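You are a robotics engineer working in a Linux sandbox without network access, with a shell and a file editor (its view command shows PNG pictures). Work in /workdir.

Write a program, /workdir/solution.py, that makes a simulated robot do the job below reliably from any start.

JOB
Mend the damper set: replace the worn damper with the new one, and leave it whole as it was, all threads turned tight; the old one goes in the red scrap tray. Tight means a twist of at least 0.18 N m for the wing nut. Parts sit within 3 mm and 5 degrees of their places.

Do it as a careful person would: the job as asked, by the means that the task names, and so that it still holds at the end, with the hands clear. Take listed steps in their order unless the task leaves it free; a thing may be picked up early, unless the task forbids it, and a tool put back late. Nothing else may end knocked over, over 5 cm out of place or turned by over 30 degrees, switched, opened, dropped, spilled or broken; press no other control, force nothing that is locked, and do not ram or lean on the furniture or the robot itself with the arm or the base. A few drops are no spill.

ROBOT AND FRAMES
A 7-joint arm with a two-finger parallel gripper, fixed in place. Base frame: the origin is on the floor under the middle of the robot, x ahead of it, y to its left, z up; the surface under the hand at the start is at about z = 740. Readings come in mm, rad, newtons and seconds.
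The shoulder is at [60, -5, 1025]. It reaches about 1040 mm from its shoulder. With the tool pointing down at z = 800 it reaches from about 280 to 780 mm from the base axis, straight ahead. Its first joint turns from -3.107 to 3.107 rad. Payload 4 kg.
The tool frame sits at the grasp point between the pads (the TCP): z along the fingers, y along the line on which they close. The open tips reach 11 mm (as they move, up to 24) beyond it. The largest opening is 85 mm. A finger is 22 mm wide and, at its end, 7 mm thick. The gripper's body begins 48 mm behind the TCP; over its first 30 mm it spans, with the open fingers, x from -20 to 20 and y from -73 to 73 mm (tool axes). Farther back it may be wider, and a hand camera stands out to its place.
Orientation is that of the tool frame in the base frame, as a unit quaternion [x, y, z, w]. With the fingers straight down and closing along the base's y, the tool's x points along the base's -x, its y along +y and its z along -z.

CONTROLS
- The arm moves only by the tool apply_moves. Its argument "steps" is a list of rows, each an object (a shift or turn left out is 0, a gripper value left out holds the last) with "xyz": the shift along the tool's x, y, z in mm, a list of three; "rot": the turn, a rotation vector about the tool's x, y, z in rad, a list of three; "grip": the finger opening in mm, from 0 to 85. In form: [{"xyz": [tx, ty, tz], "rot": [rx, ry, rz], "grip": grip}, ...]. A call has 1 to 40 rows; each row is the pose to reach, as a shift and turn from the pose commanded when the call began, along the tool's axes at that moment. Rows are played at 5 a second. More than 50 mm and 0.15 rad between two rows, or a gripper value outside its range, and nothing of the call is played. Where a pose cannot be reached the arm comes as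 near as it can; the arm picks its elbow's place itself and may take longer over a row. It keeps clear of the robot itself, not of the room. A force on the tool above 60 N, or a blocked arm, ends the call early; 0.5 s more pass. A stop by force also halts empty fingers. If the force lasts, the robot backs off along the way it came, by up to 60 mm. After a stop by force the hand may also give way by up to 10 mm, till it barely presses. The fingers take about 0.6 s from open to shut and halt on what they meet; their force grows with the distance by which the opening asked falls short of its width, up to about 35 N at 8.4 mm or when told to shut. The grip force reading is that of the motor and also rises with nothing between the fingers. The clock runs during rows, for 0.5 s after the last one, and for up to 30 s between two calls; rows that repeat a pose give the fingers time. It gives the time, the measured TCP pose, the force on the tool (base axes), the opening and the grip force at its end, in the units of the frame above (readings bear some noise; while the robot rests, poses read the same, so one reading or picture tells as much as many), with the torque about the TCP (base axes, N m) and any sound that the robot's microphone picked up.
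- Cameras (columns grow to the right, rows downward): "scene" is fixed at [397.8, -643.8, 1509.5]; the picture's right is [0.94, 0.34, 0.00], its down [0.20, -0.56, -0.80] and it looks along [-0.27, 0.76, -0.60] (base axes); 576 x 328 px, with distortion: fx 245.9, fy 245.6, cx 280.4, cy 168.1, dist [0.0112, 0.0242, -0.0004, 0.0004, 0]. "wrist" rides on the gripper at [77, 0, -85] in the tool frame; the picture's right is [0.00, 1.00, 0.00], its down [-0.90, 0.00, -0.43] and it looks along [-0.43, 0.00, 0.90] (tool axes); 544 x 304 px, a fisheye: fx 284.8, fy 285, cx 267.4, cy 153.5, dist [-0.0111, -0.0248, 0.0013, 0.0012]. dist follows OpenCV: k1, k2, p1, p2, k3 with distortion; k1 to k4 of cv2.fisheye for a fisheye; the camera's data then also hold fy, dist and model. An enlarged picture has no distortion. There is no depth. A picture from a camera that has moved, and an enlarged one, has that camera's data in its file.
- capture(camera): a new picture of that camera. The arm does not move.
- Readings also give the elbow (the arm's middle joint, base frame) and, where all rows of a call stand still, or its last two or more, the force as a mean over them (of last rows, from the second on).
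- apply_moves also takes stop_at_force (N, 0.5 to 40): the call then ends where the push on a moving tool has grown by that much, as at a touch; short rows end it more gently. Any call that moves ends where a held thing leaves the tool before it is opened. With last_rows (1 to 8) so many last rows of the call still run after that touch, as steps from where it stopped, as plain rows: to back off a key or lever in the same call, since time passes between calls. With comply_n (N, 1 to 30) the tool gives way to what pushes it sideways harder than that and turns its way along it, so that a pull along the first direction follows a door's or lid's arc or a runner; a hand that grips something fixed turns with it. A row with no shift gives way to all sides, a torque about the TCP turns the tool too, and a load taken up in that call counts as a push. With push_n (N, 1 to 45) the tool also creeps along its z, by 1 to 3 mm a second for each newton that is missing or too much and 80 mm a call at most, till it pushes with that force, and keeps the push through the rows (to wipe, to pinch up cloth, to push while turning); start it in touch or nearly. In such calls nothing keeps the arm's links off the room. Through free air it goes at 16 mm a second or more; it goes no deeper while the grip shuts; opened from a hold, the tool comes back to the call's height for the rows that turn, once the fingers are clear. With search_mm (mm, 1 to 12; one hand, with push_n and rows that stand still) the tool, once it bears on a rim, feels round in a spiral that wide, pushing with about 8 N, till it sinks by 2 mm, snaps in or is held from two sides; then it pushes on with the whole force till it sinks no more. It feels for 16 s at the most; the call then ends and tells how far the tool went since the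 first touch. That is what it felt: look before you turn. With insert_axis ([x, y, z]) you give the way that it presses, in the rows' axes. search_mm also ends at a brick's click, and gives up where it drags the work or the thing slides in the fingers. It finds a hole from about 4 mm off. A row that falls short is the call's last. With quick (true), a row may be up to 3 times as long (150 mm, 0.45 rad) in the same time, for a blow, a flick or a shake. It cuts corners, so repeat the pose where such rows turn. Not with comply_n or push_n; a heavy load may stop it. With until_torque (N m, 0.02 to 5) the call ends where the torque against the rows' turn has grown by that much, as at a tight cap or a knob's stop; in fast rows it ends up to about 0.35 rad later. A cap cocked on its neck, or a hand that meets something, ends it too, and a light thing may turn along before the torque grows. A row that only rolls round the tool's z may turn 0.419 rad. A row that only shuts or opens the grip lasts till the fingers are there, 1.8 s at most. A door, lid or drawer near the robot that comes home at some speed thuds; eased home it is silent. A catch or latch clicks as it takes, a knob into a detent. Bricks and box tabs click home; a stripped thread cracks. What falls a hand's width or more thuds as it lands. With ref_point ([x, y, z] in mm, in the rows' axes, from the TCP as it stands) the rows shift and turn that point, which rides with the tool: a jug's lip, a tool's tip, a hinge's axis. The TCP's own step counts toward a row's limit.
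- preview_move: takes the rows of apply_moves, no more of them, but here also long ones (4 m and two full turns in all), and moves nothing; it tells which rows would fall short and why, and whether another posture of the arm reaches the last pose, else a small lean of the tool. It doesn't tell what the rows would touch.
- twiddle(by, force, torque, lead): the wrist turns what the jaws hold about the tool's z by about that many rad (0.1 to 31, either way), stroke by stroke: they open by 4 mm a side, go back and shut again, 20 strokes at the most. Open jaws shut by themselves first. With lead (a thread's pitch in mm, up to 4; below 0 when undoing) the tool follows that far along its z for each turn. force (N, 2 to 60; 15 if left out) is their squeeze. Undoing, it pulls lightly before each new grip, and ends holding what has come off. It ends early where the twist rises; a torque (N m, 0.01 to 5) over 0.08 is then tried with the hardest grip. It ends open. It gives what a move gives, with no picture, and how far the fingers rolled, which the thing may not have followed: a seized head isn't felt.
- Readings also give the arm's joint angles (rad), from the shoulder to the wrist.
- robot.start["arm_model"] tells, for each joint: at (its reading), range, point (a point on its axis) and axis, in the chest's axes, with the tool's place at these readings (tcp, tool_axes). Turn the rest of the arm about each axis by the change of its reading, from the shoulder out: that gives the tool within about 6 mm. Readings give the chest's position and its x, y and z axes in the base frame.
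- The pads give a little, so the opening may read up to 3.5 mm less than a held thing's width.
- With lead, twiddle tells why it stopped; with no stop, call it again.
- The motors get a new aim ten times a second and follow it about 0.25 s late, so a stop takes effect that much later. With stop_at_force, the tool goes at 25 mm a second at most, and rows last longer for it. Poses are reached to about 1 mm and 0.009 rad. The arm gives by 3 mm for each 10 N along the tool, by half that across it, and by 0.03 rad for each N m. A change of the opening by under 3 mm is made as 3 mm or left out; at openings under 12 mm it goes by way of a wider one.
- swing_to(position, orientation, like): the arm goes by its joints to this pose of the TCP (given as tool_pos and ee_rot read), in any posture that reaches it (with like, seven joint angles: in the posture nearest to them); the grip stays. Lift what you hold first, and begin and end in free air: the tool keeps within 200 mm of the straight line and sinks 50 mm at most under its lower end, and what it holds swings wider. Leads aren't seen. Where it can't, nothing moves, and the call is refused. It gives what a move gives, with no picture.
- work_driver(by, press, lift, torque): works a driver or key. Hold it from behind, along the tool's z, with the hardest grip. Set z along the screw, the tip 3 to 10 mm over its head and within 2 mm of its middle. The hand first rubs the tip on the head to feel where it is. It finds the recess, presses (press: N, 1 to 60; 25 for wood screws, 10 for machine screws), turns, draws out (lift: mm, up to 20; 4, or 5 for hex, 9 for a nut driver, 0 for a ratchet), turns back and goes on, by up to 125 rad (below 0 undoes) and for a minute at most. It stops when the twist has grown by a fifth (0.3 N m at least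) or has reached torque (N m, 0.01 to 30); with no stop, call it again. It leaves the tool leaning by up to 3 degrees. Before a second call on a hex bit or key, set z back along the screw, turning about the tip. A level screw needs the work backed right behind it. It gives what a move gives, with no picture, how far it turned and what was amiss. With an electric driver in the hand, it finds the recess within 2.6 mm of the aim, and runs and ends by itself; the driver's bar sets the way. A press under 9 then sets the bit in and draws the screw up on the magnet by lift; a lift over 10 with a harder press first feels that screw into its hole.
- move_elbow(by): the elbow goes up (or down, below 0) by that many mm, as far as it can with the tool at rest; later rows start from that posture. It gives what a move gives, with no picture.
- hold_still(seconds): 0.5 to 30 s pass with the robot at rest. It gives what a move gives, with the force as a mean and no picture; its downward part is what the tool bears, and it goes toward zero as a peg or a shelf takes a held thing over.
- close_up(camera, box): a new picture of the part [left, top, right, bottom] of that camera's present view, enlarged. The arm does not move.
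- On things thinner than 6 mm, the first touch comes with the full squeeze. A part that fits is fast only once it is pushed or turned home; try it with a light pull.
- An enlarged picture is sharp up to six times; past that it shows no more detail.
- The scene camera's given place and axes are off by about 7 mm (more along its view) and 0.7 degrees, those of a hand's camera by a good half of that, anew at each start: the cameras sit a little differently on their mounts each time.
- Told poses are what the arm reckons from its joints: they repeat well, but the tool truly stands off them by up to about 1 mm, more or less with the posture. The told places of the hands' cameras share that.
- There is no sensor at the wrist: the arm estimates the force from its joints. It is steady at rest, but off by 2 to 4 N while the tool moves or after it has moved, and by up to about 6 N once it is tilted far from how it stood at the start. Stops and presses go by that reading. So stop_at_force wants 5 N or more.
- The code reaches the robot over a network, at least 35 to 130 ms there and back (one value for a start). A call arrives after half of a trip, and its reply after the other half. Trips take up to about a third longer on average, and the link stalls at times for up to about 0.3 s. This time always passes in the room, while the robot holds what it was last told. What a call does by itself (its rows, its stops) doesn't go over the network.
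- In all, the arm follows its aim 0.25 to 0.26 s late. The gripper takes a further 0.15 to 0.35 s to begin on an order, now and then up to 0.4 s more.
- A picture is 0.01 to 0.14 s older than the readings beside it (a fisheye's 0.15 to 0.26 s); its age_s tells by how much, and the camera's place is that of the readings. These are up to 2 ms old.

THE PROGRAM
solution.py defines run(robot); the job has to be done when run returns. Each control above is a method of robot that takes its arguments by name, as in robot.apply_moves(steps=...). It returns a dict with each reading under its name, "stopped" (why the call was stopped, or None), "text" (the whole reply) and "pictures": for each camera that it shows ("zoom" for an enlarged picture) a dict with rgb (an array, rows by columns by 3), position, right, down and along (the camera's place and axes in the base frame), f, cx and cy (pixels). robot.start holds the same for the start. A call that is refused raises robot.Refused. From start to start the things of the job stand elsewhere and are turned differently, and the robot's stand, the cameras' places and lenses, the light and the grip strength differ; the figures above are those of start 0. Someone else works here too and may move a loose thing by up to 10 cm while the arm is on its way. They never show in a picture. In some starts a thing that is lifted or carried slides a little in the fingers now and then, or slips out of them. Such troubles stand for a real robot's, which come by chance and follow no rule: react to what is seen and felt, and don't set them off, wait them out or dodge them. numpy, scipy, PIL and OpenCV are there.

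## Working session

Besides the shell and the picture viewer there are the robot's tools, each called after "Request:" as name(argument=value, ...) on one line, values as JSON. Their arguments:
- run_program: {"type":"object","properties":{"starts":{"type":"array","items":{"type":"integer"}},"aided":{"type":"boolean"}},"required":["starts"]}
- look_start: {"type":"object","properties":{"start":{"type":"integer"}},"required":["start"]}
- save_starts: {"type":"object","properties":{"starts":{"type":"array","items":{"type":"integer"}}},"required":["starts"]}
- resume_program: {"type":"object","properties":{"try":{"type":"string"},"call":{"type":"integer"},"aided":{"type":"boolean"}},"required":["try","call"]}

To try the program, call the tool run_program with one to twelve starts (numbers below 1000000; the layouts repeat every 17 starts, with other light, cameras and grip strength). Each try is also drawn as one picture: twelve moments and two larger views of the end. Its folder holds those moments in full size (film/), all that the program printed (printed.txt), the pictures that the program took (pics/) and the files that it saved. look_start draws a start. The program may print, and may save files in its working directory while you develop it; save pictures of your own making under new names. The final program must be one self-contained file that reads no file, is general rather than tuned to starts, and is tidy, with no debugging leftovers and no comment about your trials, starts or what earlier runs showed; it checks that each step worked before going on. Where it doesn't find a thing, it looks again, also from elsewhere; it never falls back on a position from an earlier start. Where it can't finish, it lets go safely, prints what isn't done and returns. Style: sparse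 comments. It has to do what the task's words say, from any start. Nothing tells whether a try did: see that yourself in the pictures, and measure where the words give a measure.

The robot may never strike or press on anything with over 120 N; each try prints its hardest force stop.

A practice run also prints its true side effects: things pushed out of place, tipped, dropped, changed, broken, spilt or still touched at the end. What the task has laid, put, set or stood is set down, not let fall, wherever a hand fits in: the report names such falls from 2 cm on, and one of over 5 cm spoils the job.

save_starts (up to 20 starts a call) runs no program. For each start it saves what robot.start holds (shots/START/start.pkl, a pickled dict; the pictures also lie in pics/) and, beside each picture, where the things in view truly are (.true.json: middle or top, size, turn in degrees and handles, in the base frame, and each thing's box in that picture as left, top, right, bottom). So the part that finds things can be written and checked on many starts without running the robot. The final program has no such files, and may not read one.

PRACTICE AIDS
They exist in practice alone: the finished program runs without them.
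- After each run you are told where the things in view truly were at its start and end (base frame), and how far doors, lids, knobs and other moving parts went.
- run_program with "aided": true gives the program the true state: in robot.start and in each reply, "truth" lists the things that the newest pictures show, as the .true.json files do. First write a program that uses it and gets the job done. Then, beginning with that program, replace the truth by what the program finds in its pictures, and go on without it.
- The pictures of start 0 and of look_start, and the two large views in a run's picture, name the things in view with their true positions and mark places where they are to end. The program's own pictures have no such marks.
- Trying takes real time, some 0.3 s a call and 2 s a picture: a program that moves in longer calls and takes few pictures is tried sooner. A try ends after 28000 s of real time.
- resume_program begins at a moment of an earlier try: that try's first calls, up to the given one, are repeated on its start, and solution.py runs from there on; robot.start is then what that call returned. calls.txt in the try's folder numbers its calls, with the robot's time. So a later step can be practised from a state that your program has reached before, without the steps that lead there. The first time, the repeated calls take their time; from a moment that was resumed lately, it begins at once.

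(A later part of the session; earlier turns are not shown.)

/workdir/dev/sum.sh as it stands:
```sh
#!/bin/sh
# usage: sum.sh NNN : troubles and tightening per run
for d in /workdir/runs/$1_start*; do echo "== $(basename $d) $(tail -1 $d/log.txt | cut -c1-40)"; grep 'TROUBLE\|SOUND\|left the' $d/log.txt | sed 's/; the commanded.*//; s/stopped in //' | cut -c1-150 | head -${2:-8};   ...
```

```bash
cd /workdir && cat src/g_bench.py src/h_damper.py
```

```text
# ---------------------------------------------------------------- the bench

class Part:
    def __init__(self, name, shape, width):
        self.name, self.shape, self.width = name, shape, width
        self.pose = None   # where it was last seen or left
        self.grip = None   # its pose in the tool's frame while it is held
        self.spot = None   # the free place chosen for it
        self.astray = False


class Bench:
    """Knows where the set and the loose parts are, and picks things up and lays them down."""

    def __init__(self, robot):
        self.arm = Arm(robot)
        self.slots, self.rail_on = tuple(range(len(SLOTS))), True
        self.nuts = [Part("wing nut", NUT, 14.0) for _ in range(2)]
        self.rail = Part("rail", RAIL, 18.0)
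        self.new, self.worn = Part("new damper", DAMPER, 54.0), Part("worn damper", DAMPER, 54.0)
        self.holding, self.regrasps = None, 0
        self.reserved, self.barred = np.zeros((0, 3)), []

    @property
    def model(self):
        return set_shape(self.slots, self.rail_on)

    @property
    def bulk(self):
        return bulk_shape(self.rail_on), self.frame

    def set_frame(self, frame):
        """The bench's frame is the set's, with x turned away from the robot."""
        self.frame = frame
        away = (frame[0] - self.arm.model.shoulder) @ frame[1][:, 0] > 0
        self.ahead = heading(frame[1][:, 0]) + (0 if away else PI)
        self.bench = level(*frame[0][:2], self.ahead)
        self.arm.hills = [(frame, (125, 155), 148)]

    def hints(self, shot):
        _, tray = scan(shot, TRAY_LOOK, np.zeros(2), 900)[0]
        places = [(score + 0.2 * (150 < norm(pose[0] - tray[0]) < 420), pose)
                  for score, pose in scan(shot, SET_LOOK, np.zeros(2), 800, 3) if norm(pose[0][:2]) > 400]
        return [pose for score, pose in sorted(places, key=lambda place: -place[0]) if score > 0.55]

    def first_shots(self):
        arm, pictures = self.arm, self.arm.robot.start["pictures"]
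        wrist = arm.snap()
        arm.table, spot = wrist.table, arm.pose[0]
        yield Shot(pictures["scene"])
        yield wrist
        for twist in (0, 1.2, -1.2, 2.2, -2.2):
            arm.go((vec(*spot[:2], TABLE + 380), pointing(heading(spot) + twist, 0.8 if twist else 0.5)))
            yield arm.snap()

    def find_set(self):
        for shot in self.first_shots():
            for hint in self.hints(shot):
                if self.spot_set(hint):
                    return
        raise Trouble("the damper set is nowhere to be seen")

    def spot_set(self, hint):
        self.set_frame(hint)
        self.arm.view(put(self.bench, -30 * EX), 440, self.ahead, 0.45)
        whole = self.arm.snap()
        self.arm.table = whole.table = whole.table_colour()
        guess = level(*(place := scan(whole, SET_LOOK, hint[0], 200)[0][1])[0][:2], heading(place[1][:, 0]))
        shots = [self.arm.snap(square(guess[0] + 40 * EZ, 160))]
        spread = vec(15, 15, 4, 0.01, 0.01, 0.1)
        guess, _ = fit(shots, set_shape((), self.rail_on, False), guess, spread, (16, 12, 8, 5, 3))
        frame, score = max((fit(shots, self.model, (guess[0], turn(flip * EZ) @ guess[1]), spread / 3, (3, 2, 1.5, 1))
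                            for flip in (0, PI)), key=lambda result: result[1])
        if score > 0.35:
            self.set_frame(level(*frame[0][:2], heading(frame[1][:, 0])))
        return score > 0.35

    def calibrate(self):
        """Measures the set and the hand camera's mount together, from all sides."""
        shots = []
        for side, tilt, distance in ((0, 0.1, 270), (-PI / 2, 0.7, 240), (-PI / 2, -0.15, 260), (PI / 2, -0.1, 240), (PI / 2, 0.6, 240)):
            self.arm.view(put(self.frame, 70 * EZ), distance, self.ahead + side, tilt)
            shots.append(self.arm.snap(put(self.frame, lattice([-105, 105], [-130, 130], [70]))))
        frame, spread = self.frame, (8, 8, 0.6, 0.002, 0.002, 0.03)
        for _ in range(2):
            frame = level(*frame[0][:2], heading(frame[1][:, 0]))
            frame = place_camera(shots, set_shape(self.slots, self.rail_on, False), frame, spread)
            frame, score = fit(shots, self.model, frame, spread, (3, 2, 1.5, 1, 0.7, 0.5), calibrate=True)
        if score < 0.45:
            raise Trouble("the set cannot be measured")
        self.set_frame(frame)
        return shots

    def refit_set(self, shots, others=()):
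        """The set's pose as the arm sees it from its present posture."""
        frame, score = fit(shots, self.model, self.frame, (1.5, 1.5, 0.5, 0.002, 0.002, 0.008), (2.5, 1.5, 1, 0.7, 0.5), others)
        if score < 0.3:
            raise Trouble("the set is not where it was")
        return frame

    def survey(self):
        self.overview = []
        for y in (-380, -60, 250):
            self.arm.view(put(self.bench, vec(-190, y, 0)), 440, self.ahead, 0.45)
            self.overview.append(self.arm.snap())
        cells = lattice(np.arange(-600, 0, 5), np.arange(-200, 201, 20), [0])
        self.front = np.percentile(cells[bare(self.overview, put(self.bench, cells)), 0], 3)

    def clear(self, shots, points):
        """Which points lie over bare table, by these shots or, where they do not show it, by the overview."""
        feet = points * [1, 1, 0] + TABLE * EZ
        free = bare(shots, points, self.bulk[0].gap(put(inverse(self.frame), feet)) < 28)
        unseen = ~free
        for shot in shots:
            unseen[unseen] = ~shot.sees(feet[unseen], 6)
        free[unseen] = bare(self.overview, points[unseen])
        return free

    def taken(self, but=None):
        parts = [part for part in (*self.nuts, self.rail, self.new) if part.pose and part is not but]
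        return np.vstack([self.reserved] + [put(part.pose, part.shape.points[::8]) for part in parts])

    def free_spot(self, part, near, clearance, length=0, burden=None):
        """A bare place in front of the set, at an easy reach."""
        xs, ys = np.arange(-430, -40, 10), np.arange(-600, 510, 10)
        local = lattice(xs, ys, [0])
        cells = put(self.bench, local)
        radius = norm((cells - self.arm.model.shoulder)[:, :2])
        awkward = norm(local - near) / 4 + abs(radius - radius.clip(420, 590)) + 1e3 * (abs(local[:, 1] + 90) > 420)
        for _ in range(4):
            free = bare(self.overview, cells) & (norm(cells[:, None, :2] - self.taken(part)[:, :2]).min(1, initial=99) > 10)
            room = 10 * cv2.distanceTransform(np.pad(np.uint8(free).reshape(len(xs), -1), 1), cv2.DIST_L2, 5)[1:-1, 1:-1]
            room = cv2.erode(room, np.ones((1, length // 10 + 1))).ravel()
            cost = awkward + 5 * np.clip(clearance - room, 0, None)
            if burden:
                shortlist = [i for i in np.argsort(cost) if not (local[i] % 30).any()][:30]
                spot = cells[min(shortlist, key=lambda i: cost[i] + 200 * min(burden(cells[i]), 9))]
            else:
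                spot = cells[cost.argmin()]
            self.arm.view(spot, 330, self.ahead, 0.4)
            patch = spot + lattice(np.arange(-40, 41, 8), np.arange(-40 - length / 2, 41 + length / 2, 8), [0]) @ self.bench[1].T
            if part.pose:
                patch = patch[norm(patch - part.pose[0]) > 75]
            if bare([self.arm.snap()], patch).sum() >= 0.97 * len(patch):
                return spot
            self.survey()
        raise Trouble(f"there is no free place for the {part.name}")

    def burden(self, pose, opening, shots, known=()):
        """0 for an easy pose, more where the arm is cramped or tall things may be near, infinite where the hand does not fit."""
        ease, wrist = self.arm.model.ease(pose), put(inverse(self.bench), self.arm.model.wrist(pose))
        local = hand_points(round(opening))
        points, margin = put(pose, local), 0.8 + 0.045 * (tip_reach(opening) - local[:, 2])
        height = points[:, 2] - TABLE
        if ease < 0.03 or (height < margin - 1).any() or abs(wrist[1] + 100) > 570 or wrist[0] > 160:
            return np.inf
        if any(norm(p - pose[0]) < 15 and norm(rotvec(R @ pose[1].T)) < 0.3 for p, R in self.barred):
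            return np.inf
        unknown = (height < 110) & (put(inverse(self.bench), points)[:, 0] > self.front)
        parked = [(part.shape, part.pose) for part in (*self.nuts, self.rail) if part.pose and part is not self.holding]
        for shape, frame in (self.bulk, *parked, *known):
            inner = put(inverse(frame), points)
            if (shape.gap(inner) < margin).any():
                return np.inf
            unknown &= shape.gap(inner * [1, 1, 0] + EZ) > 8
        unknown[unknown] = ~self.clear(shots, points[unknown])
        return np.inf if (height[unknown] < 58).any() else unknown.sum() / 30 + 3 * max(0.35 - ease, 0)

    def easiest(self, part, grasps, opening, shots):
        burden, grasp = cheapest((self.burden(grasp, opening, shots), grasp) for grasp in grasps)
        if burden == np.inf:
            raise Trouble(f"there is no room to take the {part.name}")
        return grasp

    def reach_for(self, part, grasp, opening, others=()):
        """Takes a last look at the part from just over it, then brings the open fingers round it."""
        arm, part.astray = self.arm, True
        arm.grip(opening)
        arm.go(arm.lifted(grasp, grasp[0][2] + 25))
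        shot = arm.snap(put(part.pose, part.shape.corners))
        pose, score = fit([shot], part.shape, part.pose, (2, 2, 0.3, 0.01, 0.01, 0.06), (4, 2.5, 1.5, 1, 0.6), others)
        if score < 0.35:
            raise Trouble(f"the {part.name} is not where it was")
        shift = turn(rotvec(pose[1] @ part.pose[1].T) * EZ)
        grasp = (grasp[0] - part.pose[0]) @ shift.T + vec(*pose[0][:2], part.pose[0][2]), shift @ grasp[1]
        part.pose = pose
        arm.line((vec(*grasp[0][:2], arm.aim[0][2]), grasp[1]))
        if arm.lower(grasp, 4.0) > 2:
            self.barred.append(grasp)
            raise Trouble(f"the fingers do not get round the {part.name}")
        arm.settle(grasp, 0.4, 2)

    def close_on(self, part, width):
        arm = self.arm
        arm.grip(0)
        arm.rest()
        if not max(width - 3.6, 0.8) < arm.opening < width + 2.5:
            arm.grip(min(width + 14, 85))
            raise Trouble(f"the fingers miss the {part.name}")

    def hold(self, part):
        self.holding, self.arm.held, part.astray = part, self.arm.opening, False
        self.set_grip(part, chain(inverse(self.arm.pose), part.pose))

    def take(self, part, grasp, opening, width=None, others=()):
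        self.reach_for(part, grasp, opening, others)
        self.close_on(part, width or part.width)
        self.hold(part)

    def set_grip(self, part, grip):
        part.grip, self.arm.load = grip, put(grip, part.shape.corners)

    def look_in_hand(self, part, shot=None):
        """Measures how the part lies in the fingers, where it can slide only along the pads."""
        arm = self.arm
        shots = [(shot or arm.snap(put(arm.pose, arm.load))).from_tool()]
        grip, score = fit(shots, part.shape, part.grip, (0.6, 0.6, 0.4, 0.015, 0.015, 0.015), (2, 1.2, 0.8, 0.5, 0.5))
        if score < 0.55:
            slides = [nudge(part.grip, vec(x, 0, z, 0, angle, 0))
                      for x, z, angle in lattice([-5, 0, 5], [0, 5], [-0.36, -0.18, 0, 0.18, 0.36])]
            grip, score = max((grip, score), best_fit(shots, part.shape, slides, (4, 1.2, 4, 0.07, 0.15, 0.07), 4),
                              key=lambda result: result[1])
        if score < 0.35:
            raise Trouble(f"the {part.name} cannot be made out in the fingers")
        self.set_grip(part, grip)

    def lay(self, part, pose, opening, floor=105.0):
        """Sets the held part down at a pose, by touch, and lets go."""
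        arm = self.arm
        arm.go(raised(chain(pose, inverse(part.grip)), 12), floor)
        self.look_in_hand(part)
        goal = chain(pose, inverse(part.grip))
        arm.line(raised(goal, 10))
        if arm.lower(raised(goal, -6), 1.5) > 12:
            self.barred.append(goal)
            raise Trouble(f"something is in the way of the {part.name}")
        arm.rest()
        arm.aim = raised(arm.pose, 0.3)
        self.let_go(part, opening)
        arm.rise(30)

    def let_go(self, part, opening):
        part.pose, part.grip, self.holding = chain(self.arm.pose, part.grip), None, None
        self.arm.grip(opening)

    def attempt(self, step, *args):
        """Does a step, and takes it up again where something went amiss."""
        for tries in range(4):
            try:
                if tries:
                    self.arm.aim = self.arm.pose
                    self.arm.rise(25)
                return step(*args)
            except Trouble as trouble:
                last, part = trouble, self.holding
                if part and not self.arm.held:
                    self.let_go(part, 85)
                    part.astray = True
        raise last

    def open_wide(self):
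        if not self.holding and self.arm.opening < 80:
            self.arm.grip(85)

    def look_round(self, point, half, distance=230):
        """Enlarged pictures of a place from two sides."""
        self.open_wide()
        sides = sorted((self.ahead + PI / 2, self.ahead - PI / 2), key=lambda yaw: abs(wrap(yaw - heading(self.arm.pose[1][:, 0]))))
        for yaw in sides:
            self.arm.view(point, distance, yaw, 0.05)
            yield self.arm.snap(square(point, half))

    def search(self, look, least, last, first=(), close=130):
        """Yields likely places of a thing on the table: round its last pose, then all over the bench."""
        places = [(last[0], close), (last[0], 250)] if last else []
        spots = (*first, (-20, -210), (-230, -200), (-230, 50), (-20, 230), (-230, 280), (-230, -450), (130, 0))
        for place, half in places + [(put(self.bench, vec(x, y, 0)), 200) for x, y in dict.fromkeys(spots)]:
            place = vec(*place[:2], TABLE)
            self.open_wide()
            self.arm.view(place, 130 + half, self.ahead, 0.42)
            shot = self.arm.snap(square(place, half) if half < 140 else None)
            yield from (pose for score, pose in scan(shot, look, place, 1.3 * half, 3) if score > least)


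# ---------------------------------------------------------------- handling dampers

HEAD_DOWN, WIRE_UP = 0.71, PI
TURNS = (WIRE_UP, 2.8, 2.5, HEAD_DOWN)
ASKEW = lattice([-6, 0, 6], [-0.14, 0, 0.14], [-0.22, -0.11, 0, 0.11, 0.22])


def end_grasp(pose, angle, flip, depth):
    """The tool pose that takes a damper by its ends; at angle 0 from over its head, below 0 from the wire's side."""
    z, y = vec(0, -np.sin(angle), -np.cos(angle)), flip * EX
    return chain(pose, (z * (depth - tip_reach(54)), np.array([np.cross(y, z), y, z]).T))


def off_table(grasp, opening, gap):
    tips = hand_points(round(opening))
    return raised(grasp, max(0, TABLE + gap - put(grasp, tips[tips[:, 2] > 0])[:, 2].min()))


def end_grasps(pose, angles, askew=((0, 0, 0),)):
    """Grasps by the ends; each row of askew is a shift along the pads, a lean and a turn about the fingers."""
    ends = put(pose, np.outer([27, -27], EX))
    for angle, flip, depth in lattice(angles, [1, -1], [9, 5]):
        plain = end_grasp(pose, angle, flip, depth)
        for shift, lean, skew in askew if plain[1][2, 2] < -0.42 else ():
            R = turn(plain[1] @ vec(lean, 0, skew))
            grasp = pose[0] + R @ (plain[0] - pose[0] + shift * plain[1][:, 0]), R @ plain[1]
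            grasp = off_table(off_table(grasp, 54, 1.4), 66, 1.4)
            x, _, z = put(inverse(grasp), ends).T
            if abs(x.mean()) < 9.5 and z.max() < tip_reach(54) - 1.5:
                yield grasp


def wire_grasps(pose):
    along = unit(np.cross(EZ, np.cross(pose[1][:, 2], EZ)))
    for back, tilt, flip in lattice([12, 20], [-0.3, 0, 0.3], [0, PI]):
        R = pointing(heading(along) + flip, tilt)
        yield off_table((put(pose, WIRE_TIP + back * EZ) - R[:, 2] * (tip_reach(2) - 6), R), 2, 0.0)


def laying(grip, pitch, yaw, place, opening, drop=3.0):
    """The tool pose that lays a held damper down, or None where the hand would be on the table first."""
    pose = resting(DAMPER, lying(pitch, 0, yaw), place)
    tool = chain(raised(pose, place[2] - TABLE), inverse(grip))
    local = hand_points(round(opening))
    lack = (place[2] + 0.045 * (tip_reach(opening) - local[:, 2]) - put(tool, local)[:, 2]).max()
    return raised(tool, max(lack, 0)) if lack < drop else None


def turning_cost(grasp, grip, width):
    """Low for a grasp that brings a damper near to lying with its wire on top."""
    for rank, pitch in enumerate(TURNS):
        tool = laying(grip, pitch, 0, TABLE * EZ, width)
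        if tool:
            askew = norm(grip[1][[0, 2], 0]) + 0.02 * abs(grip[0][0])
            return 2 * (pitch == HEAD_DOWN) + 0.2 * rank + grasp[1][2, 2] + tool[1][2, 2] + 0.05 * grip[0][2] + 2 * askew
    return np.inf


class DamperWork(Bench):
    def measure_damper(self, part, felts):
        shots = list(self.look_round(felts[0], 62))
        score, felts, shot = max(((*scan(shot, FELT_LOOK, felts[0], 25)[0], shot) for shot in shots), key=lambda found: found[0])
        if score < 0.35:
            return None
        pose, score = best_fit(shots, DAMPER, damper_guesses(shot, felts), (4, 4, 3, 0.15, 0.15, 0.15), 5,
                               [self.bulk])
        self.arm.view(felts[0], 260, self.ahead, 0.45)
        return (pose, shots + [self.arm.snap()]) if score > 0.42 else None

    def find_damper(self, part):
        for felts in self.search(FELT_LOOK, 0.52, part.pose):
            found = self.measure_damper(part, felts)
            if found:
                part.pose, shots = found
                return shots
        raise Trouble(f"the {part.name} is nowhere to be seen")

    def upright_grasp(self, pose, shots):
        """A grasp from which the damper can go into the set, if it lies right for one."""
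        for grasp in end_grasps(pose, np.arange(-0.5, -0.75, -0.05)):
            if grasp[1][2, 0] > 0 and self.burden(grasp, 66, shots) < (0.8 if self.regrasps < 4 else 3):
                return grasp
        return None

    def best_grasp(self, pose, shots, worth):
        """The grasp and its width that cost least by `worth`; in a tight place it may be askew or by the wire."""
        for grasps, width in ((end_grasps(pose, np.arange(-PI, PI, 0.07)), 54.0),
                              (end_grasps(pose, np.arange(-PI, PI, 0.1), ASKEW), 54.0), (wire_grasps(pose), 2.5)):
            options = [(worth(grasp, chain(inverse(grasp), pose), width), grasp) for grasp in grasps]
            cost, grasp = cheapest((cost + self.burden(grasp, width + 12, shots), grasp) for cost, grasp in options if cost < np.inf)
            if cost < np.inf:
                return grasp, width
        raise Trouble("there is no room to take the damper")

    def next_burden(self, spot, pitch, yaw):
        """The burden of taking a damper again that was laid down like this."""
        after = resting(DAMPER, lying(HEAD_DOWN if pitch == HEAD_DOWN else WIRE_UP, 0, yaw), spot)
        grasp = next(grasp for grasp in end_grasps(after, [PI if pitch == HEAD_DOWN else -0.55])
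                     if (grasp[1][2, 0] < 0) == (pitch == HEAD_DOWN))
        return min(self.burden(raised(grasp, 2), 66, self.overview), 3)

    def spot_burden(self, spot):
        first, last = (np.array([self.next_burden(spot, pitch, yaw) for yaw in np.arange(16) * PI / 8])
                       for pitch in (HEAD_DOWN, WIRE_UP))
        return first.min() + (last + 0.15 * np.roll(last, 8)).min()

    def turned_over(self, part, width):
        """How to lay the held damper down so that it is easy to take again."""
        for pitch in TURNS:
            options = []
            for yaw in np.arange(32) * PI / 16:
                tool = laying(part.grip, pitch, yaw, part.spot, width, 7)
                if tool:
                    cost = self.burden(raised(tool, 2), width + 12, self.overview)
                    options.append((cost + self.next_burden(part.spot, pitch, yaw), chain(tool, part.grip)))
            cost, pose = cheapest(options)
            if cost < np.inf:
                return pose
        raise Trouble("the damper cannot be laid down as it is held")

    def ready_damper(self):
        """Turns the new damper over, a regrasp at a time, till it can be taken from over its head."""
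        part = self.new
        while self.regrasps < 14:
            if self.holding is not part:
                shots = self.find_damper(part)
                grasp = self.upright_grasp(part.pose, shots)
                if grasp:
                    hand = put(grasp, hand_points(66))
                    self.reserved = hand[hand[:, 2] < TABLE + 90]
                    return grasp
                self.reserved = self.reserved[:0]
                if part.spot is None or norm(part.spot - part.pose[0]) > 40 or self.regrasps > 3:
                    part.spot = self.free_spot(part, vec(-230, -100, 0), 90, burden=self.spot_burden)
                grasp, width = self.best_grasp(part.pose, shots, turning_cost)
                self.take(part, grasp, width + 12, width)
                self.arm.rise(35)
            self.look_in_hand(part)
            self.regrasps += 1
            width, near = self.arm.held, norm(self.arm.pose[0] - part.spot) < 100
            self.lay(part, self.turned_over(part, width), width + 14, 30 if near else 105)
        raise Trouble("the new damper does not come to lie right")
```

```bash
cd /workdir && cat src/i_job.py; cat dev/dbg.py dev/lib.py dev/ed.py dev/e4.py
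```

```text
# ---------------------------------------------------------------- wing nuts

NUT_GRIP, NUT_OPENING = 26.0, 44.0
TIGHT = 0.45  # N m; well over the twist asked for, since the reading is rough


class NutWork(DamperWork):
    def stud(self, i, height=STUD_TOP):
        return chain(self.frame, (vec(0, (2 * i - 1) * STUD_Y, height), np.eye(3)))

    def nut_grasp(self, pose, twist):
        """The tool pose on a nut's axis with the pads along its wings, as near to that twist as may be."""
        yaw = self.arm.model.bearing(pose) + twist
        return pose[0] + NUT_GRIP * EZ, pointing(yaw + wrap(heading(pose[1][:, 0]) - yaw, PI))

    def see_nut(self, i):
        """The pose of the nut on a stud, or None where there is none."""
        seat = self.stud(i, RAIL_TOP)
        shots = list(self.look_round(seat[0] + 8 * EZ, 24, 170))
        guesses = [(seat[0] + lift * EZ, turn(yaw * EZ)) for lift, yaw in lattice([0, 4], np.arange(12) * PI / 12)]
        pose, score = best_fit(shots, NUT, guesses, (1, 1, 2.5, 0.01, 0.01, 0.15), 3)
        return pose if score > 0.45 else None

    def is_threaded(self):
        """Tries the nut in the fingers with a light pull."""
        arm, before = self.arm, self.arm.pose[0][2]
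        home = arm.aim
        arm.line(raised(home, before - home[0][2] + 3), 1.5)
        fast = arm.pose[0][2] - before < 1.5
        if fast:
            arm.line(home)
        return fast

    def beside(self, i):
        """A place next to a stud, so that a nut need not be carried over the strings."""
        stud = put(inverse(self.bench), self.stud(i)[0])
        place = put(self.bench, vec(-50, 1.5 * stud[1], STUD_TOP + NUT_GRIP + 10))
        return place, pointing(heading(place - self.arm.model.shoulder) + PI / 2)

    def unscrew(self, nut):
        arm = self.arm
        self.reach_for(nut, self.nut_grasp(nut.pose, -1.0), NUT_OPENING)
        for _ in range(24):
            self.close_on(nut, nut.width)
            angle = PI / 2 - arm.model.twist(arm.aim)
            arm.spin(angle, THREAD_PITCH * angle / (2 * PI))
            if not self.is_threaded():
                nut.pose = chain(arm.pose, (NUT_GRIP * EZ, pointing(0)))
                return self.hold(nut)
            arm.grip(NUT_OPENING)
            arm.spin(-PI)
        raise Trouble("a wing nut does not come off")

    def parking(self, spot):
        """The pose in which a nut is stood at a spot."""
        return level(*spot[:2], heading(spot - self.arm.model.shoulder) + PI / 2)

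    def park(self, i):
        self.arm.go(self.beside(i))
        self.lay(self.nuts[i], self.parking(self.nuts[i].spot), NUT_OPENING)

    def nut_off(self, i):
        nut = self.nuts[i]
        if self.holding is not nut:
            seat = self.see_nut(i)
            if seat is None:
                return self.find_nut(nut)
            nut.spot = self.free_spot(nut, put(inverse(self.bench), self.beside(i)[0]) * EY - 190 * EX, 50, burden=lambda spot:
                                      self.burden(self.nut_grasp(self.parking(spot), PI / 2), 85, self.overview))
            nut.pose = seat
            self.unscrew(nut)
            self.arm.rise(12)
        self.park(i)

    def find_nut(self, nut):
        for place in self.search(NUT_LOOK, 0.4, nut.pose, close=50):
            shots = list(self.look_round(place[0], 28, 170))
            guesses = [level(*place[0][:2], yaw) for yaw in np.arange(12) * PI / 12]
            pose, score = best_fit(shots, NUT, guesses, (3, 3, 0.7, 0.01, 0.01, 0.15), 5)
            if score > 0.5:
                nut.pose = pose
                return shots
        raise Trouble("a wing nut is nowhere to be seen")

    def start_nut(self, i):
        """Sets the held nut on its stud and gives it its first half turn."""
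        arm, nut, stud = self.arm, self.nuts[i], self.stud(i)
        R = pointing(arm.model.bearing(stud) + PI / 2)
        aside = stud[0] + NUT_GRIP * EZ - 20 * R[:, 0], R
        arm.go(arm.lifted(aside, aside[0][2] + 10))
        shot = arm.snap(np.vstack([put(arm.pose, arm.load), square(stud[0], 10)]))
        self.look_in_hand(nut, shot)
        if norm(nut.grip[1][:2, 2]) > 0.07 or norm(nut.grip[0][:2]) > 1.5:
            self.park(i)
            raise Trouble("a wing nut has shifted in the fingers")
        stud, score = fit([shot], STUD, stud, (1.5, 1.5, 0.2, 0.003, 0.003, 0.003), (3, 2, 1, 0.6, 0.4),
                          [(NUT, chain(arm.pose, nut.grip))])
        if score < 0.35:
            raise Trouble("a stud cannot be made out")
        goal = stud[0] - R @ nut.grip[0], R
        arm.line(raised(goal, 4), 5.0)
        arm.settle(raised(goal, 4), 0.2)
        arm.lower(raised(goal, -3), 1.0)
        arm.aim = vec(*goal[0][:2], arm.pose[0][2] - 0.5), R
        arm.spin(-PI, -THREAD_PITCH / 2, 0.3, until_torque=TIGHT)
        if not self.is_threaded():
            raise Trouble("a wing nut does not catch its thread")
        self.let_go(nut, NUT_OPENING)
        nut.astray = True
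        arm.rise(1.5)

    def screw_down(self, nut):
        """Turns a started nut down in half turns till it is tight; the fingers are open round it."""
        arm = self.arm
        for _ in range(20):
            if arm.model.twist(arm.aim) < -0.8:
                arm.spin(PI)
            self.close_on(nut, nut.width)
            angle = -PI / 2 - arm.model.twist(arm.aim)
            arm.spin(angle, THREAD_PITCH * angle / (2 * PI), 0.3, until_torque=TIGHT)
            seated = arm.stopped
            if seated:
                arm.spin(-0.16, step=0.08)
            twist = arm.torque[2]
            arm.grip(NUT_OPENING)
            if seated and twist - arm.torque[2] > TIGHT:
                return
        raise Trouble("a wing nut does not come tight")

    def nut_on(self, i):
        arm, nut = self.arm, self.nuts[i]
        seat = self.holding is not nut and nut.astray and self.see_nut(i)
        if seat:
            nut.pose = seat
            self.reach_for(nut, self.nut_grasp(seat, 1.0), NUT_OPENING)
        else:
            if self.holding is not nut:
                shots = self.find_nut(nut)
                grasps = [self.nut_grasp(nut.pose, twist) for twist in (PI / 2, -PI / 2)]
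                self.take(nut, self.easiest(nut, grasps, NUT_OPENING, shots), NUT_OPENING)
                arm.rise(20)
                arm.go(self.beside(i))
            self.start_nut(i)
        self.screw_down(nut)
        arm.rise(20)
        seat = self.see_nut(i)
        if not seat or seat[0][2] > self.stud(i, RAIL_TOP)[0][2] + 2:
            raise Trouble("a wing nut is not down on the rail")
        nut.pose = None


# ---------------------------------------------------------------- the job

RAIL_GRIP, RAIL_OPENING = vec(0, 38, 26), 40.0


class Job(NutWork):
    def prepare(self):
        self.find_set()
        shots = self.calibrate()
        self.slot = self.worn_slot(shots)
        self.survey()

    def worn_slot(self, shots):
        """The worn damper's head is paler and redder than the others."""
        looks = []
        for slot in SLOTS:
            seen = []
            for shot in shots:
                points = put(slot, lattice([-18, -14, 14, 18], [-3, 0, 3], [10]))
                points = put(self.frame, points[~self.model.hides(put(inverse(self.frame), shot.eye), points, -0.5)])
                seen += list(lookup(shot.logs, shot.project(points[shot.sees(points)])) @ [2, 0, 1])
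            looks.append(np.median(seen))
        if np.diff(np.sort(looks))[-1] < 0.3:
            raise Trouble("no damper looks worn")
        return int(np.argmax(looks))

    def rail_grasp(self, pose):
        """Off the middle, so that the camera has one of the holes in view."""
        model = self.arm.model
        side = min((1, -1), key=lambda s: abs(wrap(heading(s * self.frame[1][:, 1]) - model.bearing(self.frame))))
        return put(pose, RAIL_GRIP * [1, side, 1]), pointing(heading(side * pose[1][:, 1]))

    def rail_off(self):
        arm, rail = self.arm, self.rail
        if self.holding is not rail:
            if not self.rail_on:
                return self.find_rail()
            rail.spot = self.free_spot(rail, vec(-190, 0, 0), 50, 240, lambda spot:
                                       self.burden(self.rail_grasp(level(*spot[:2], self.ahead)), 85, self.overview))
            rail.pose = raised(self.frame, RAIL_SEAT)
            self.take(rail, self.rail_grasp(rail.pose), RAIL_OPENING)
            self.rail_on = False
            arm.rise(32, 4.0)
        self.look_in_hand(rail)
        self.lay(rail, level(*rail.spot[:2], heading(self.frame[1][:, 0])), RAIL_OPENING)

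    def clear_of_strings(self, tool):
        tips = put(chain(inverse(self.frame), tool), hand_points(54))
        return raised(tool, max(0, STRING_TOP + 1 - tips[:, 2].min()))

    def find_tray(self):
        for place in self.search(TRAY_LOOK, 0.6, None, [(-20, 230)]):
            self.arm.view(place[0], 330, self.ahead, 0.42)
            shot = self.arm.snap()
            score, pose = scan(shot, TRAY_LOOK, place[0], 40)[0]
            if score > 0.7:
                return level(*pose[0][:2], heading(pose[1][:, 0])), shot
        raise Trouble("the scrap tray is nowhere to be seen")

    def into_tray(self, grip, tray, shots):
        """The pose in which the held damper lies in the middle of the tray."""
        options = []
        for pitch, yaw in lattice([3.5, 3.65], np.arange(32) * PI / 16):
            place = tray[0] + TRAY_FLOOR * EZ + 20 * lying(pitch, 0, yaw)[:, 2] * [1, 1, 0]
            tool = laying(grip, pitch, yaw, place, 54, 9)
            if tool:
                options.append((pitch + self.burden(raised(tool, 2), 66, shots, [(TRAY, tray)]), chain(tool, grip)))
        cost, pose = cheapest(options)
        if cost == np.inf:
            raise Trouble("there is no room to reach into the tray")
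        return pose

    def see_in_slot(self):
        """The pose of the damper in the worn one's slot, or None where there is none."""
        seat = chain(self.frame, SLOTS[self.slot])
        shots = list(self.look_round(seat[0] + 5 * EZ, 50, 170))
        pose, score = best_fit(shots, DAMPER, [raised(seat, z) for z in range(0, 31, 6)], (2, 2, 4, 0.05, 0.05, 0.05), 4,
                               [(self.model, self.frame)])
        return pose if score > 0.5 else None

    def worn_out(self):
        arm, worn = self.arm, self.worn
        self.slots = tuple(i for i in self.slots if i != self.slot)
        tray, shot = self.find_tray()
        if self.holding is not worn:
            worn.pose = self.see_in_slot()
            if not worn.pose:
                raise Trouble("the worn damper is lost")
            grasps = [end_grasp(worn.pose, -0.6, flip, 5) for flip in (1, -1)]
            grasp = self.clear_of_strings(min(grasps, key=lambda pose: pose[1][2, 0]))
            self.take(worn, grasp, 66, others=[(self.model, self.frame)])
            arm.rise(74, 5.0)
        self.look_in_hand(worn)
        self.lay(worn, self.into_tray(worn.grip, tray, [shot]), 66)

    def aim_at(self, part, seat, height, points):
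        """Brings the held part over its seat in the set, by a picture that shows both. Returns the seat."""
        arm = self.arm
        shot = arm.snap(put(self.frame, points))
        self.look_in_hand(part, shot)
        seat = chain(self.refit_set([shot], [(part.shape, chain(arm.pose, part.grip))]), seat)
        goal = chain(raised(seat, height), inverse(part.grip))
        arm.line(goal, 5.0)
        arm.settle(goal)
        return seat

    def insert(self):
        arm, new, slot = self.arm, self.new, SLOTS[self.slot]
        if self.holding is not new:
            self.take(new, self.ready_damper(), 66)
            arm.rise(35)
        self.look_in_hand(new)
        self.reserved = self.reserved[:0]
        arm.go(chain(raised(chain(self.frame, slot), 76), inverse(new.grip)))
        for height in (76, 36):
            seat = self.aim_at(new, slot, 36, put(slot, lattice([-40, 40], [-14, 0], [-30, height + 12])))
        for x, y in ((0, 0), (0, 2), (0, -2), (2, 0), (-2, 0), (0, 4), (0, -4)):
            goal = self.clear_of_strings(chain(chain(seat, (vec(x, y, 0), np.eye(3))), inverse(new.grip)))
            arm.line(raised(goal, 34 - (chain(goal, new.grip)[0] - seat[0])[2]))
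            if arm.lower(goal, 1.5) < 10:
                break
            arm.rise(4)
        else:
            raise Trouble("the new damper's wire does not find its bushing")
        self.let_go(new, 66)
        new.astray = True
        arm.rise(40)

    def new_in(self):
        new = self.new
        pose = self.holding is not new and new.astray and self.see_in_slot()
        if not pose:
            self.insert()
            pose = self.see_in_slot()
        if not pose or norm(pose[0] - put(self.frame, SLOTS[self.slot][0])) > 2.5:
            raise Trouble("the new damper does not sit in its place")
        new.pose, self.slots = None, tuple(range(len(SLOTS)))

    def find_rail(self):
        rail = self.rail
        for place in self.search(RAIL_LOOK, 0.5, rail.pose, close=150):
            yaw = heading(rail.pose[1][:, 0])
            guess = level(*place[0][:2], yaw + wrap(heading(place[1][:, 1]) - yaw, PI))
            shots = list(self.look_round(place[0], 130, 300))
            pose, score = fit(shots, RAIL, guess, (4, 4, 1, 0.01, 0.02, 0.05), (9, 6, 4, 2.5, 1.5, 1))
            if score > 0.45:
                rail.pose = pose
                return
        raise Trouble("the rail is nowhere to be seen")

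    def rail_back(self):
        arm, rail, seat = self.arm, self.rail, (RAIL_SEAT * EZ, np.eye(3))
        if self.holding is not rail:
            if rail.astray:
                self.find_rail()
            self.take(rail, self.rail_grasp(rail.pose), RAIL_OPENING)
            arm.rise(30)
        self.look_in_hand(rail)
        arm.go(chain(raised(chain(self.frame, seat), 30), inverse(rail.grip)))
        for _ in range(2):
            place = self.aim_at(rail, seat, 22, lattice([-70, 70], [-125, 125], [100]))
        left = arm.lower(chain(raised(place, -2), inverse(rail.grip)), 1.5)
        self.look_in_hand(rail)
        if left > 4:
            raise Trouble("the rail does not go over its studs")
        self.let_go(rail, RAIL_OPENING)
        rail.pose, self.rail_on = None, True
        arm.rise(35)


def run(robot):
    job = Job(robot)
    steps = [("finding the damper set", job.prepare), ("laying the new damper ready", job.ready_damper),
             ("taking off the first wing nut", job.nut_off, 0), ("taking off the second wing nut", job.nut_off, 1),
             ("taking off the rail", job.rail_off), ("putting the worn damper in the tray", job.worn_out),
             ("putting in the new damper", job.new_in), ("putting back the rail", job.rail_back),
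             ("tightening the first wing nut", job.nut_on, 0), ("tightening the second wing nut", job.nut_on, 1)]
    for done, (_, step, *args) in enumerate(steps):
        try:
            job.attempt(step, *args)
        except Trouble as trouble:
            print(f"Stopped, since {trouble}. Not done: {', '.join(name for name, *_ in steps[done:])}.")
            break
    else:
        print("The damper set is mended.")


import pickle, json, time, os, sys, traceback
np.set_printoptions(suppress=True,precision=2,linewidth=200)
_n=[0]; _log=open('log.txt','w'); _t=[0]; _cnt=[0]
def log(*a):
    print(f'[{_cnt[0]} {_t[0]:.0f}s]',*a,file=_log); _log.flush()
def caller(k=2):
    f=sys._getframe(k); names=[]
    while f and len(names)<3:
        if not f.f_code.co_name.startswith(('<','_')): names.append(f.f_code.co_name)
        f=f.f_back
    return '<'.join(names)
def keep(shot,name):
    _n[0]+=1
    d=dict(shot.__dict__); [d.pop(k,None) for k in('tone','logs','paint','green','lit')]; d['mount']=shot.mount.copy(); shot.no=_n[0]
    pickle.dump(d,open(f'{_n[0]:03d}_{name}.pkl','wb'))
    return shot
def state(arm,tag):
    log(tag,'p',arm.pose[0],'err',arm.pose[0]-arm.aim[0],np.degrees(rotvec(arm.pose[1]@arm.aim[1].T)),'F',arm.force,'T',arm.torque,'g',arm.opening,'q',arm.joints,(arm.stopped or '')[:150])
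def ps(P): return f'{P[0]} rv{np.degrees(rotvec(P[1])).round(1)}'
_fits=[]
def _wrap(obj,name,after):
    get=(lambda: obj[name]) if isinstance(obj,dict) else (lambda: getattr(obj,name))
    try: f=get()
    except (KeyError,AttributeError): return
    def _w(*a,**k):
        r=f(*a,**k); after(r,*a,**k); return r
    obj.__setitem__(name,_w) if isinstance(obj,dict) else setattr(obj,name,_w)
def _shape_name(s): return next((k for k in('DAMPER','NUT','RAIL','STUD') if globals()[k] is s),'SET')
def _fit(r,shots,shape,pose,*a,**k):
    c=caller(2)
    if c.startswith('best_fit'): return
    _fitlog(r,shots,shape,c,pose)
def _fitlog(r,shots,shape,c,pose=None):
    log('  fit',c,_shape_name(shape),[getattr(s,'no',0) for s in shots],round(float(r[1]),2),ps(r[0]),*(('d',r[0][0]-pose[0],np.degrees(rotvec(r[0][1]@pose[1].T))) if pose else ()))
    _fits.append((_cnt[0],c,_shape_name(shape),[(getattr(s,'no',0),s.tool) for s in shots],r)); pickle.dump(_fits,open('fits.pickle','wb'))
_wrap(globals(),'fit',_fit)
_wrap(globals(),'best_fit',lambda r,shots,shape,*a,**k:_fitlog(r,shots,shape,'best:'+caller(2)))
_wrap(globals(),'scan',lambda r,shot,*a,**k:log('  scan',caller(2),getattr(shot,'no',0),[(round(float(s),2),p[0][:2].round()) for s,p in r]))
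_wrap(Arm,'snap',lambda r,*a,**k:keep(r,caller(2).split('<')[0]))
_wrap(Arm,'lower',lambda r,arm,*a,**k:state(arm,f'lower {caller(2)} left {r:.1f}'))
_wrap(Arm,'swing',lambda r,arm,*a,**k:state(arm,f'SWING {caller(2)}'))
_wrap(Arm,'spin',lambda r,arm,*a,**k:state(arm,f'spin {a[0]:.2f} {r:.2f}'))
_wrap(Arm,'grip',lambda r,arm,*a,**k:a[0]==0 and state(arm,'shut'))
_wrap(Arm,'go',lambda r,arm,*a,**k:(abs(arm.joints[2])>.7 or norm(arm.pose[0]-arm.aim[0])>1.5) and state(arm,'go '+caller(2)))
_wrap(Bench,'free_spot',lambda r,b,part,*a,**k:log('spot',part.name,r,put(inverse(b.bench),r)))
_wrap(Bench,'let_go',lambda r,b,part,*a,**k:log('let go',part.name,ps(part.pose)))
_read=Arm.read
def _r(self,reply):
    _read(self,reply); _t[0]=reply['t']; self.reply=reply
    if reply.get('sound') or 'ound' in reply.get('text','') and 'round' not in reply.get('text',''): log('SOUND',reply.get('sound'),reply['text'][-300:])
    if reply['stopped'] and 'push on the tool' not in reply['stopped']: log('STOP',caller(2),reply['stopped'][:200])
Arm.read=_r
_ti=Trouble.__init__
def _tinit(self,*a): _ti(self,*a); log('TROUBLE',caller(2),*a)
Trouble.__init__=_tinit
class Counted:
    def __init__(s,r): s.__dict__['r']=r
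    def __getattr__(s,k):
        v=getattr(s.r,k)
        if k in('start','Refused'): return v
        def f(**kw):
            r=v(**kw); _cnt[0]+=1; return r
        return f
def save(job,tag):
    r=job.arm.robot; job.arm.robot=None
    d={k:v for k,v in job.__dict__.items()}
    import copy as _c
    def enc(o):
        if isinstance(o,Shot): return ('Shot',{k:v for k,v in o.__dict__.items() if k not in('tone','logs','paint','green','lit')})
        if isinstance(o,Part): return ('Part',{k:(v if k!='shape' else _shape_name(v)) for k,v in o.__dict__.items()})
        if isinstance(o,Arm): return ('Arm',{k:v for k,v in o.__dict__.items() if k not in('model','robot','reply')})
        if isinstance(o,list): return [enc(x) for x in o]
        return o
    pickle.dump({k:enc(v) for k,v in d.items()},open(f'state_{tag}_{_cnt[0]}.pickle','wb')); job.arm.robot=r; log('SAVED',tag)
def restore(job,f):
    def dec(o):
        if isinstance(o,list): return [dec(x) for x in o]
        if isinstance(o,tuple) and o and isinstance(o[0],str):
            if o[0]=='Arm':
                job.arm.held,job.arm.load=o[1]['held'],o[1]['load']
                for k,v in o[1].items():
                    if k in('mount','table','hills','lens','aim'): setattr(job.arm,k,v)
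                return job.arm
            x={'Shot':Shot,'Part':Part}[o[0]]; x=x.__new__(x); x.__dict__.update(o[1])
            if o[0]=='Part': x.shape=globals()[x.shape]
            return x
        return o
    for k,v in pickle.load(open(f,'rb')).items(): setattr(job,k,dec(v))
    if job.holding: job.holding=next(p for p in (*job.nuts,job.rail,job.new,job.worn) if p.grip is not None)
    _cnt[0]=int(f.split('_')[-1].split('.')[0])
def tru(job,*names):
    job.arm.snap(); r=job.arm.robot.capture(camera='wrist')
    T=r.get('truth') or []
    T=T.get('things',T) if isinstance(T,dict) else T
    for t in T:
        if any(n in t['name'] for n in names): log('  TRUE',{k:v for k,v in t.items() if k not in('box','size')})
    return r
def truth_log(job,tag,names):
    if job.arm.robot.start.get('truth') is None: return
    T=_last_truth[0] or []
    for t in T:
        if t['name'] in names: log('  TRUE',tag,t['name'],t.get('centre'),t.get('yaw'),t.get('tilt'))
_last_truth=[None]
_ga=Counted.__getattr__
def _ga2(s,k):
    v=_ga(s,k)
    if k in('start','Refused'): return v
    def f(**kw):
        if _cnt[0]>LIMIT[0]: raise RuntimeError('too many calls')
        r=v(**kw)
        if r.get('truth') and r.get('pictures'): _last_truth[0]=r['truth']
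        return r
    return f
LIMIT=[2200]
Counted.__getattr__=_ga2
_wrap(Job,'see_in_slot',lambda r,j:truth_log(j,'slot',('new damper','worn damper')))
_wrap(Arm,'grip',lambda r,arm,*a,**k:caller(2).startswith('screw_down') and log('  opened',arm.torque[2]))
_att=Bench.attempt
def _attempt(self,step,*a):
    log('STEP',step.__name__,a); r=_att(self,step,*a); save(self,step.__name__+''.join(map(str,a))); return r
Bench.attempt=_attempt
_run=run
def run(robot): _run(Counted(robot))
import pickle,sys,glob,json,time,os
for f in sorted(glob.glob('/workdir/src/*.py')): exec(compile(open(f).read(),f,'exec'))
np.set_printoptions(suppress=True,precision=2,linewidth=160)
def load(f,mount=None):
    d=pickle.load(open(f,'rb'))
    s=Shot.__new__(Shot); s.__dict__.update(d)
    if mount is not None: s.mount=mount
    s.name=f
    if 'table' not in d: s.table=s.table_colour() if s.lens else load(sorted(glob.glob(os.path.dirname(f)+'/*_ov.pkl'))[0]).table
    return s
def loads(pattern,mount=None): return [load(f,mount) for f in sorted(glob.glob(pattern))]
def overlay(shot,items,z=1):
    im=cv2.resize(shot.rgb[...,::-1],None,fx=z,fy=z,interpolation=cv2.INTER_CUBIC)
    for shape,pose in items:
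        w,l=visible_edges(shot,shape,pose,[i for i in items if i[0] is not shape])
        for u in shot.project(put(pose,l)): cv2.circle(im,tuple((((u+.5)*z-.5)*16).round().astype(int)),12,(255,255,0),-1,cv2.LINE_AA,4)
    return im
def montage(ims,cols,out='/workdir/pics/a.png'):
    ims=[i if i.ndim==3 else cv2.cvtColor(i,cv2.COLOR_GRAY2BGR) for i in ims]
    h=max(i.shape[0] for i in ims); w=max(i.shape[1] for i in ims); rows=(len(ims)+cols-1)//cols
    M=np.zeros((rows*h,cols*w,3),np.uint8)
    for k,im in enumerate(ims): M[k//cols*h:k//cols*h+im.shape[0],k%cols*w:k%cols*w+im.shape[1]]=im
    cv2.imwrite(out,M)
def bgr(s): return np.ascontiguousarray(s.rgb[...,::-1])
def truth(d):
    t=json.load(open(d+'/truth.json')); return (vec(*t['S'][:3]),turn(t['S'][3]*EZ)),t['T']
def start_truth(k):
    T={t['name']:t for f in glob.glob(f'/workdir/shots/{k}/pics/*.true.json') for t in json.load(open(f))['things']}
    return T
class FakeRobot:
    def __init__(s,k): s.start=pickle.load(open(f'/workdir/shots/{k}/start.pkl','rb')); s.start.setdefault('stopped',None)
def offline(cls,k,f):
    src=open('/workdir/dev/dbg.py').read(); g=globals(); g['_cnt']=[0]
    exec(src[src.index('def restore'):src.index('def tru(')],g)
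    j=cls(FakeRobot(k)); restore(j,f); return j
def fits(d): return pickle.load(open(d+'/fits.pickle','rb'))
def sub(f,a,b,n=1):
    f='/workdir/src/'+f
    s=open(f).read(); assert s.count(a)>=1,(f,a); open(f,'w').write(s.replace(a,b,n))
def between(f,a,b,new):
    f='/workdir/src/'+f
    s=open(f).read(); i=s.index(a); k=s.index(b,i) if b else len(s); open(f,'w').write(s[:i]+new+s[k:])
def run(robot):
    j=Job(Counted(robot)); restore(j,'/workdir/runs/024_start9/state_three_722.pickle')
    arm=j.arm; goal=j.goal; nut=j.nuts[0]
    for k in range(6):
        arm.spin(-PI,-0.5,0.4)
        arm.grip(NUT_OPENING); arm.spin(PI); j.close_on(nut,14)
    tru(j,'nut'); save(j,'nine')
    n=0
    for k in range(3):
        for i in range(20):
            arm.spin(-PI/20,-0.025,0.08); 
            log(arm.reply['text'][-200:].replace('\n',' ')) if i==0 and k==0 else None
            if abs(arm.torque[2])>0.25:
                n+=1; tru(j,'nut')
            if n>12: return
        arm.grip(NUT_OPENING); arm.spin(PI); j.close_on(nut,14)
```

```bash
cd /workdir && dev/sum.sh 027; for k in 4 9 7; do echo "=== $k"; grep -n 'STEP rail' runs/027_start$k/log.txt; done; ls runs/027_start4 | head -30
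```

```text
== 027_start1 [809 1291s] SAVED nut_on1
[57 96s] TROUBLE reach_for<take<ready_damper the new damper is not where it was
0.19] -0.14 0.18] -0.08 0.52] -0.23 0.35] -0.15 damper [244.0, -580.0, 802.0] -180.0 0
== 027_start3 [820 1273s] SAVED nut_on1
0.36] -0.04 0.35] 0.0 0.18] 0.0 0.44] -0.06 0.39] 0.08 0.16] -0.11 0.55] 0.01 damper [680.0, 145.0, 802.0] -90.0 1
== 027_start4 [543 864s] TROUBLE find_rail<rail_off<at
[128 210s] TROUBLE lay<ready_damper<attempt something is in the way of the new damper
[441 719s] STOP play<go<lay row 7: the held thing left the tool
[441 719s] TROUBLE check_hold<play<go a part slipped out of the fingers
[472 764s] TROUBLE find_rail<rail_off<attempt the rail is nowhere to be seen
[506 811s] TROUBLE find_rail<rail_off<attempt the rail is nowhere to be seen
[543 864s] TROUBLE find_rail<rail_off<attempt the rail is nowhere to be seen
== 027_start5 [814 1317s] SAVED nut_on1
[693 1108s] TROUBLE reach_for<take<nut_on the wing nut is not where it was
0.57] -0.01 0.54] -0.06 damper [630.0, 95.0, 802.0] -90.0 1
== 027_start6 [822 1382s] SAVED nut_on1
[54 98s] TROUBLE go<reach_for<take the way down is barred
[90 159s] TROUBLE go<lay<ready_damper the way up is barred
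0.24] 0.03 0.25] -0.03 0.77] -0.03 0.27] -0.15 0.71] -0.01 damper [295.0, -580.0, 802.0] 180.0 1
== 027_start7 [652 968s] TROUBLE go<rail_back<attempt 
[260 412s] TROUBLE check_hold<rest<snap a part slipped out of the fingers
[594 914s] TROUBLE rail_back<attempt<run the rail does not go over its studs
[619 937s] TROUBLE rail_back<attempt<run the rail does not go over its studs
[644 960s] TROUBLE rail_back<attempt<run the rail does not go over its studs
[652 968s] TROUBLE go<rail_back<attempt the way down is barred
damper [630.0, 294.0, 802.0] -90.0 0
== 027_start8 [788 1262s] SAVED nut_on1
] 0.08 0.65] 0.13 damper [680.0, 145.0, 802.0] -90.0 1
== 027_start9 [645 1010s] TROUBLE find_rail<rail_off<a
[405 627s] STOP play<go<lay row 6: the held thing left the tool
[405 627s] TROUBLE check_hold<play<go a part slipped out of the fingers
[487 759s] TROUBLE find_rail<rail_off<attempt the rail is nowhere to be seen
[565 886s] TROUBLE find_rail<rail_off<attempt the rail is nowhere to be seen
[645 1010s] TROUBLE find_rail<rail_off<attempt the rail is nowhere to be seen
=== 4
152:[418 689s] STEP rail_off ()
=== 9
142:[383 598s] STEP rail_off ()
=== 7
143:[392 641s] STEP rail_off ()
189:[559 874s] STEP rail_back ()
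001_first_shots.pkl
002_spot_set.pkl
003_spot_set.pkl
004_calibrate.pkl
005_calibrate.pkl
006_calibrate.pkl
007_calibrate.pkl
008_calibrate.pkl
009_survey.pkl
010_survey.pkl
011_survey.pkl
012_search.pkl
013_look_round.pkl
014_look_round.pkl
015_measure_damper.pkl
016_free_spot.pkl
017_reach_for.pkl
018_look_in_hand.pkl
019_look_in_hand.pkl
020_search.pkl
021_look_round.pkl
022_look_round.pkl
023_measure_damper.pkl
024_reach_for.pkl
025_look_in_hand.pkl
026_look_in_hand.pkl
027_look_in_hand.pkl
028_look_in_hand.pkl
029_search.pkl
030_look_round.pkl
```

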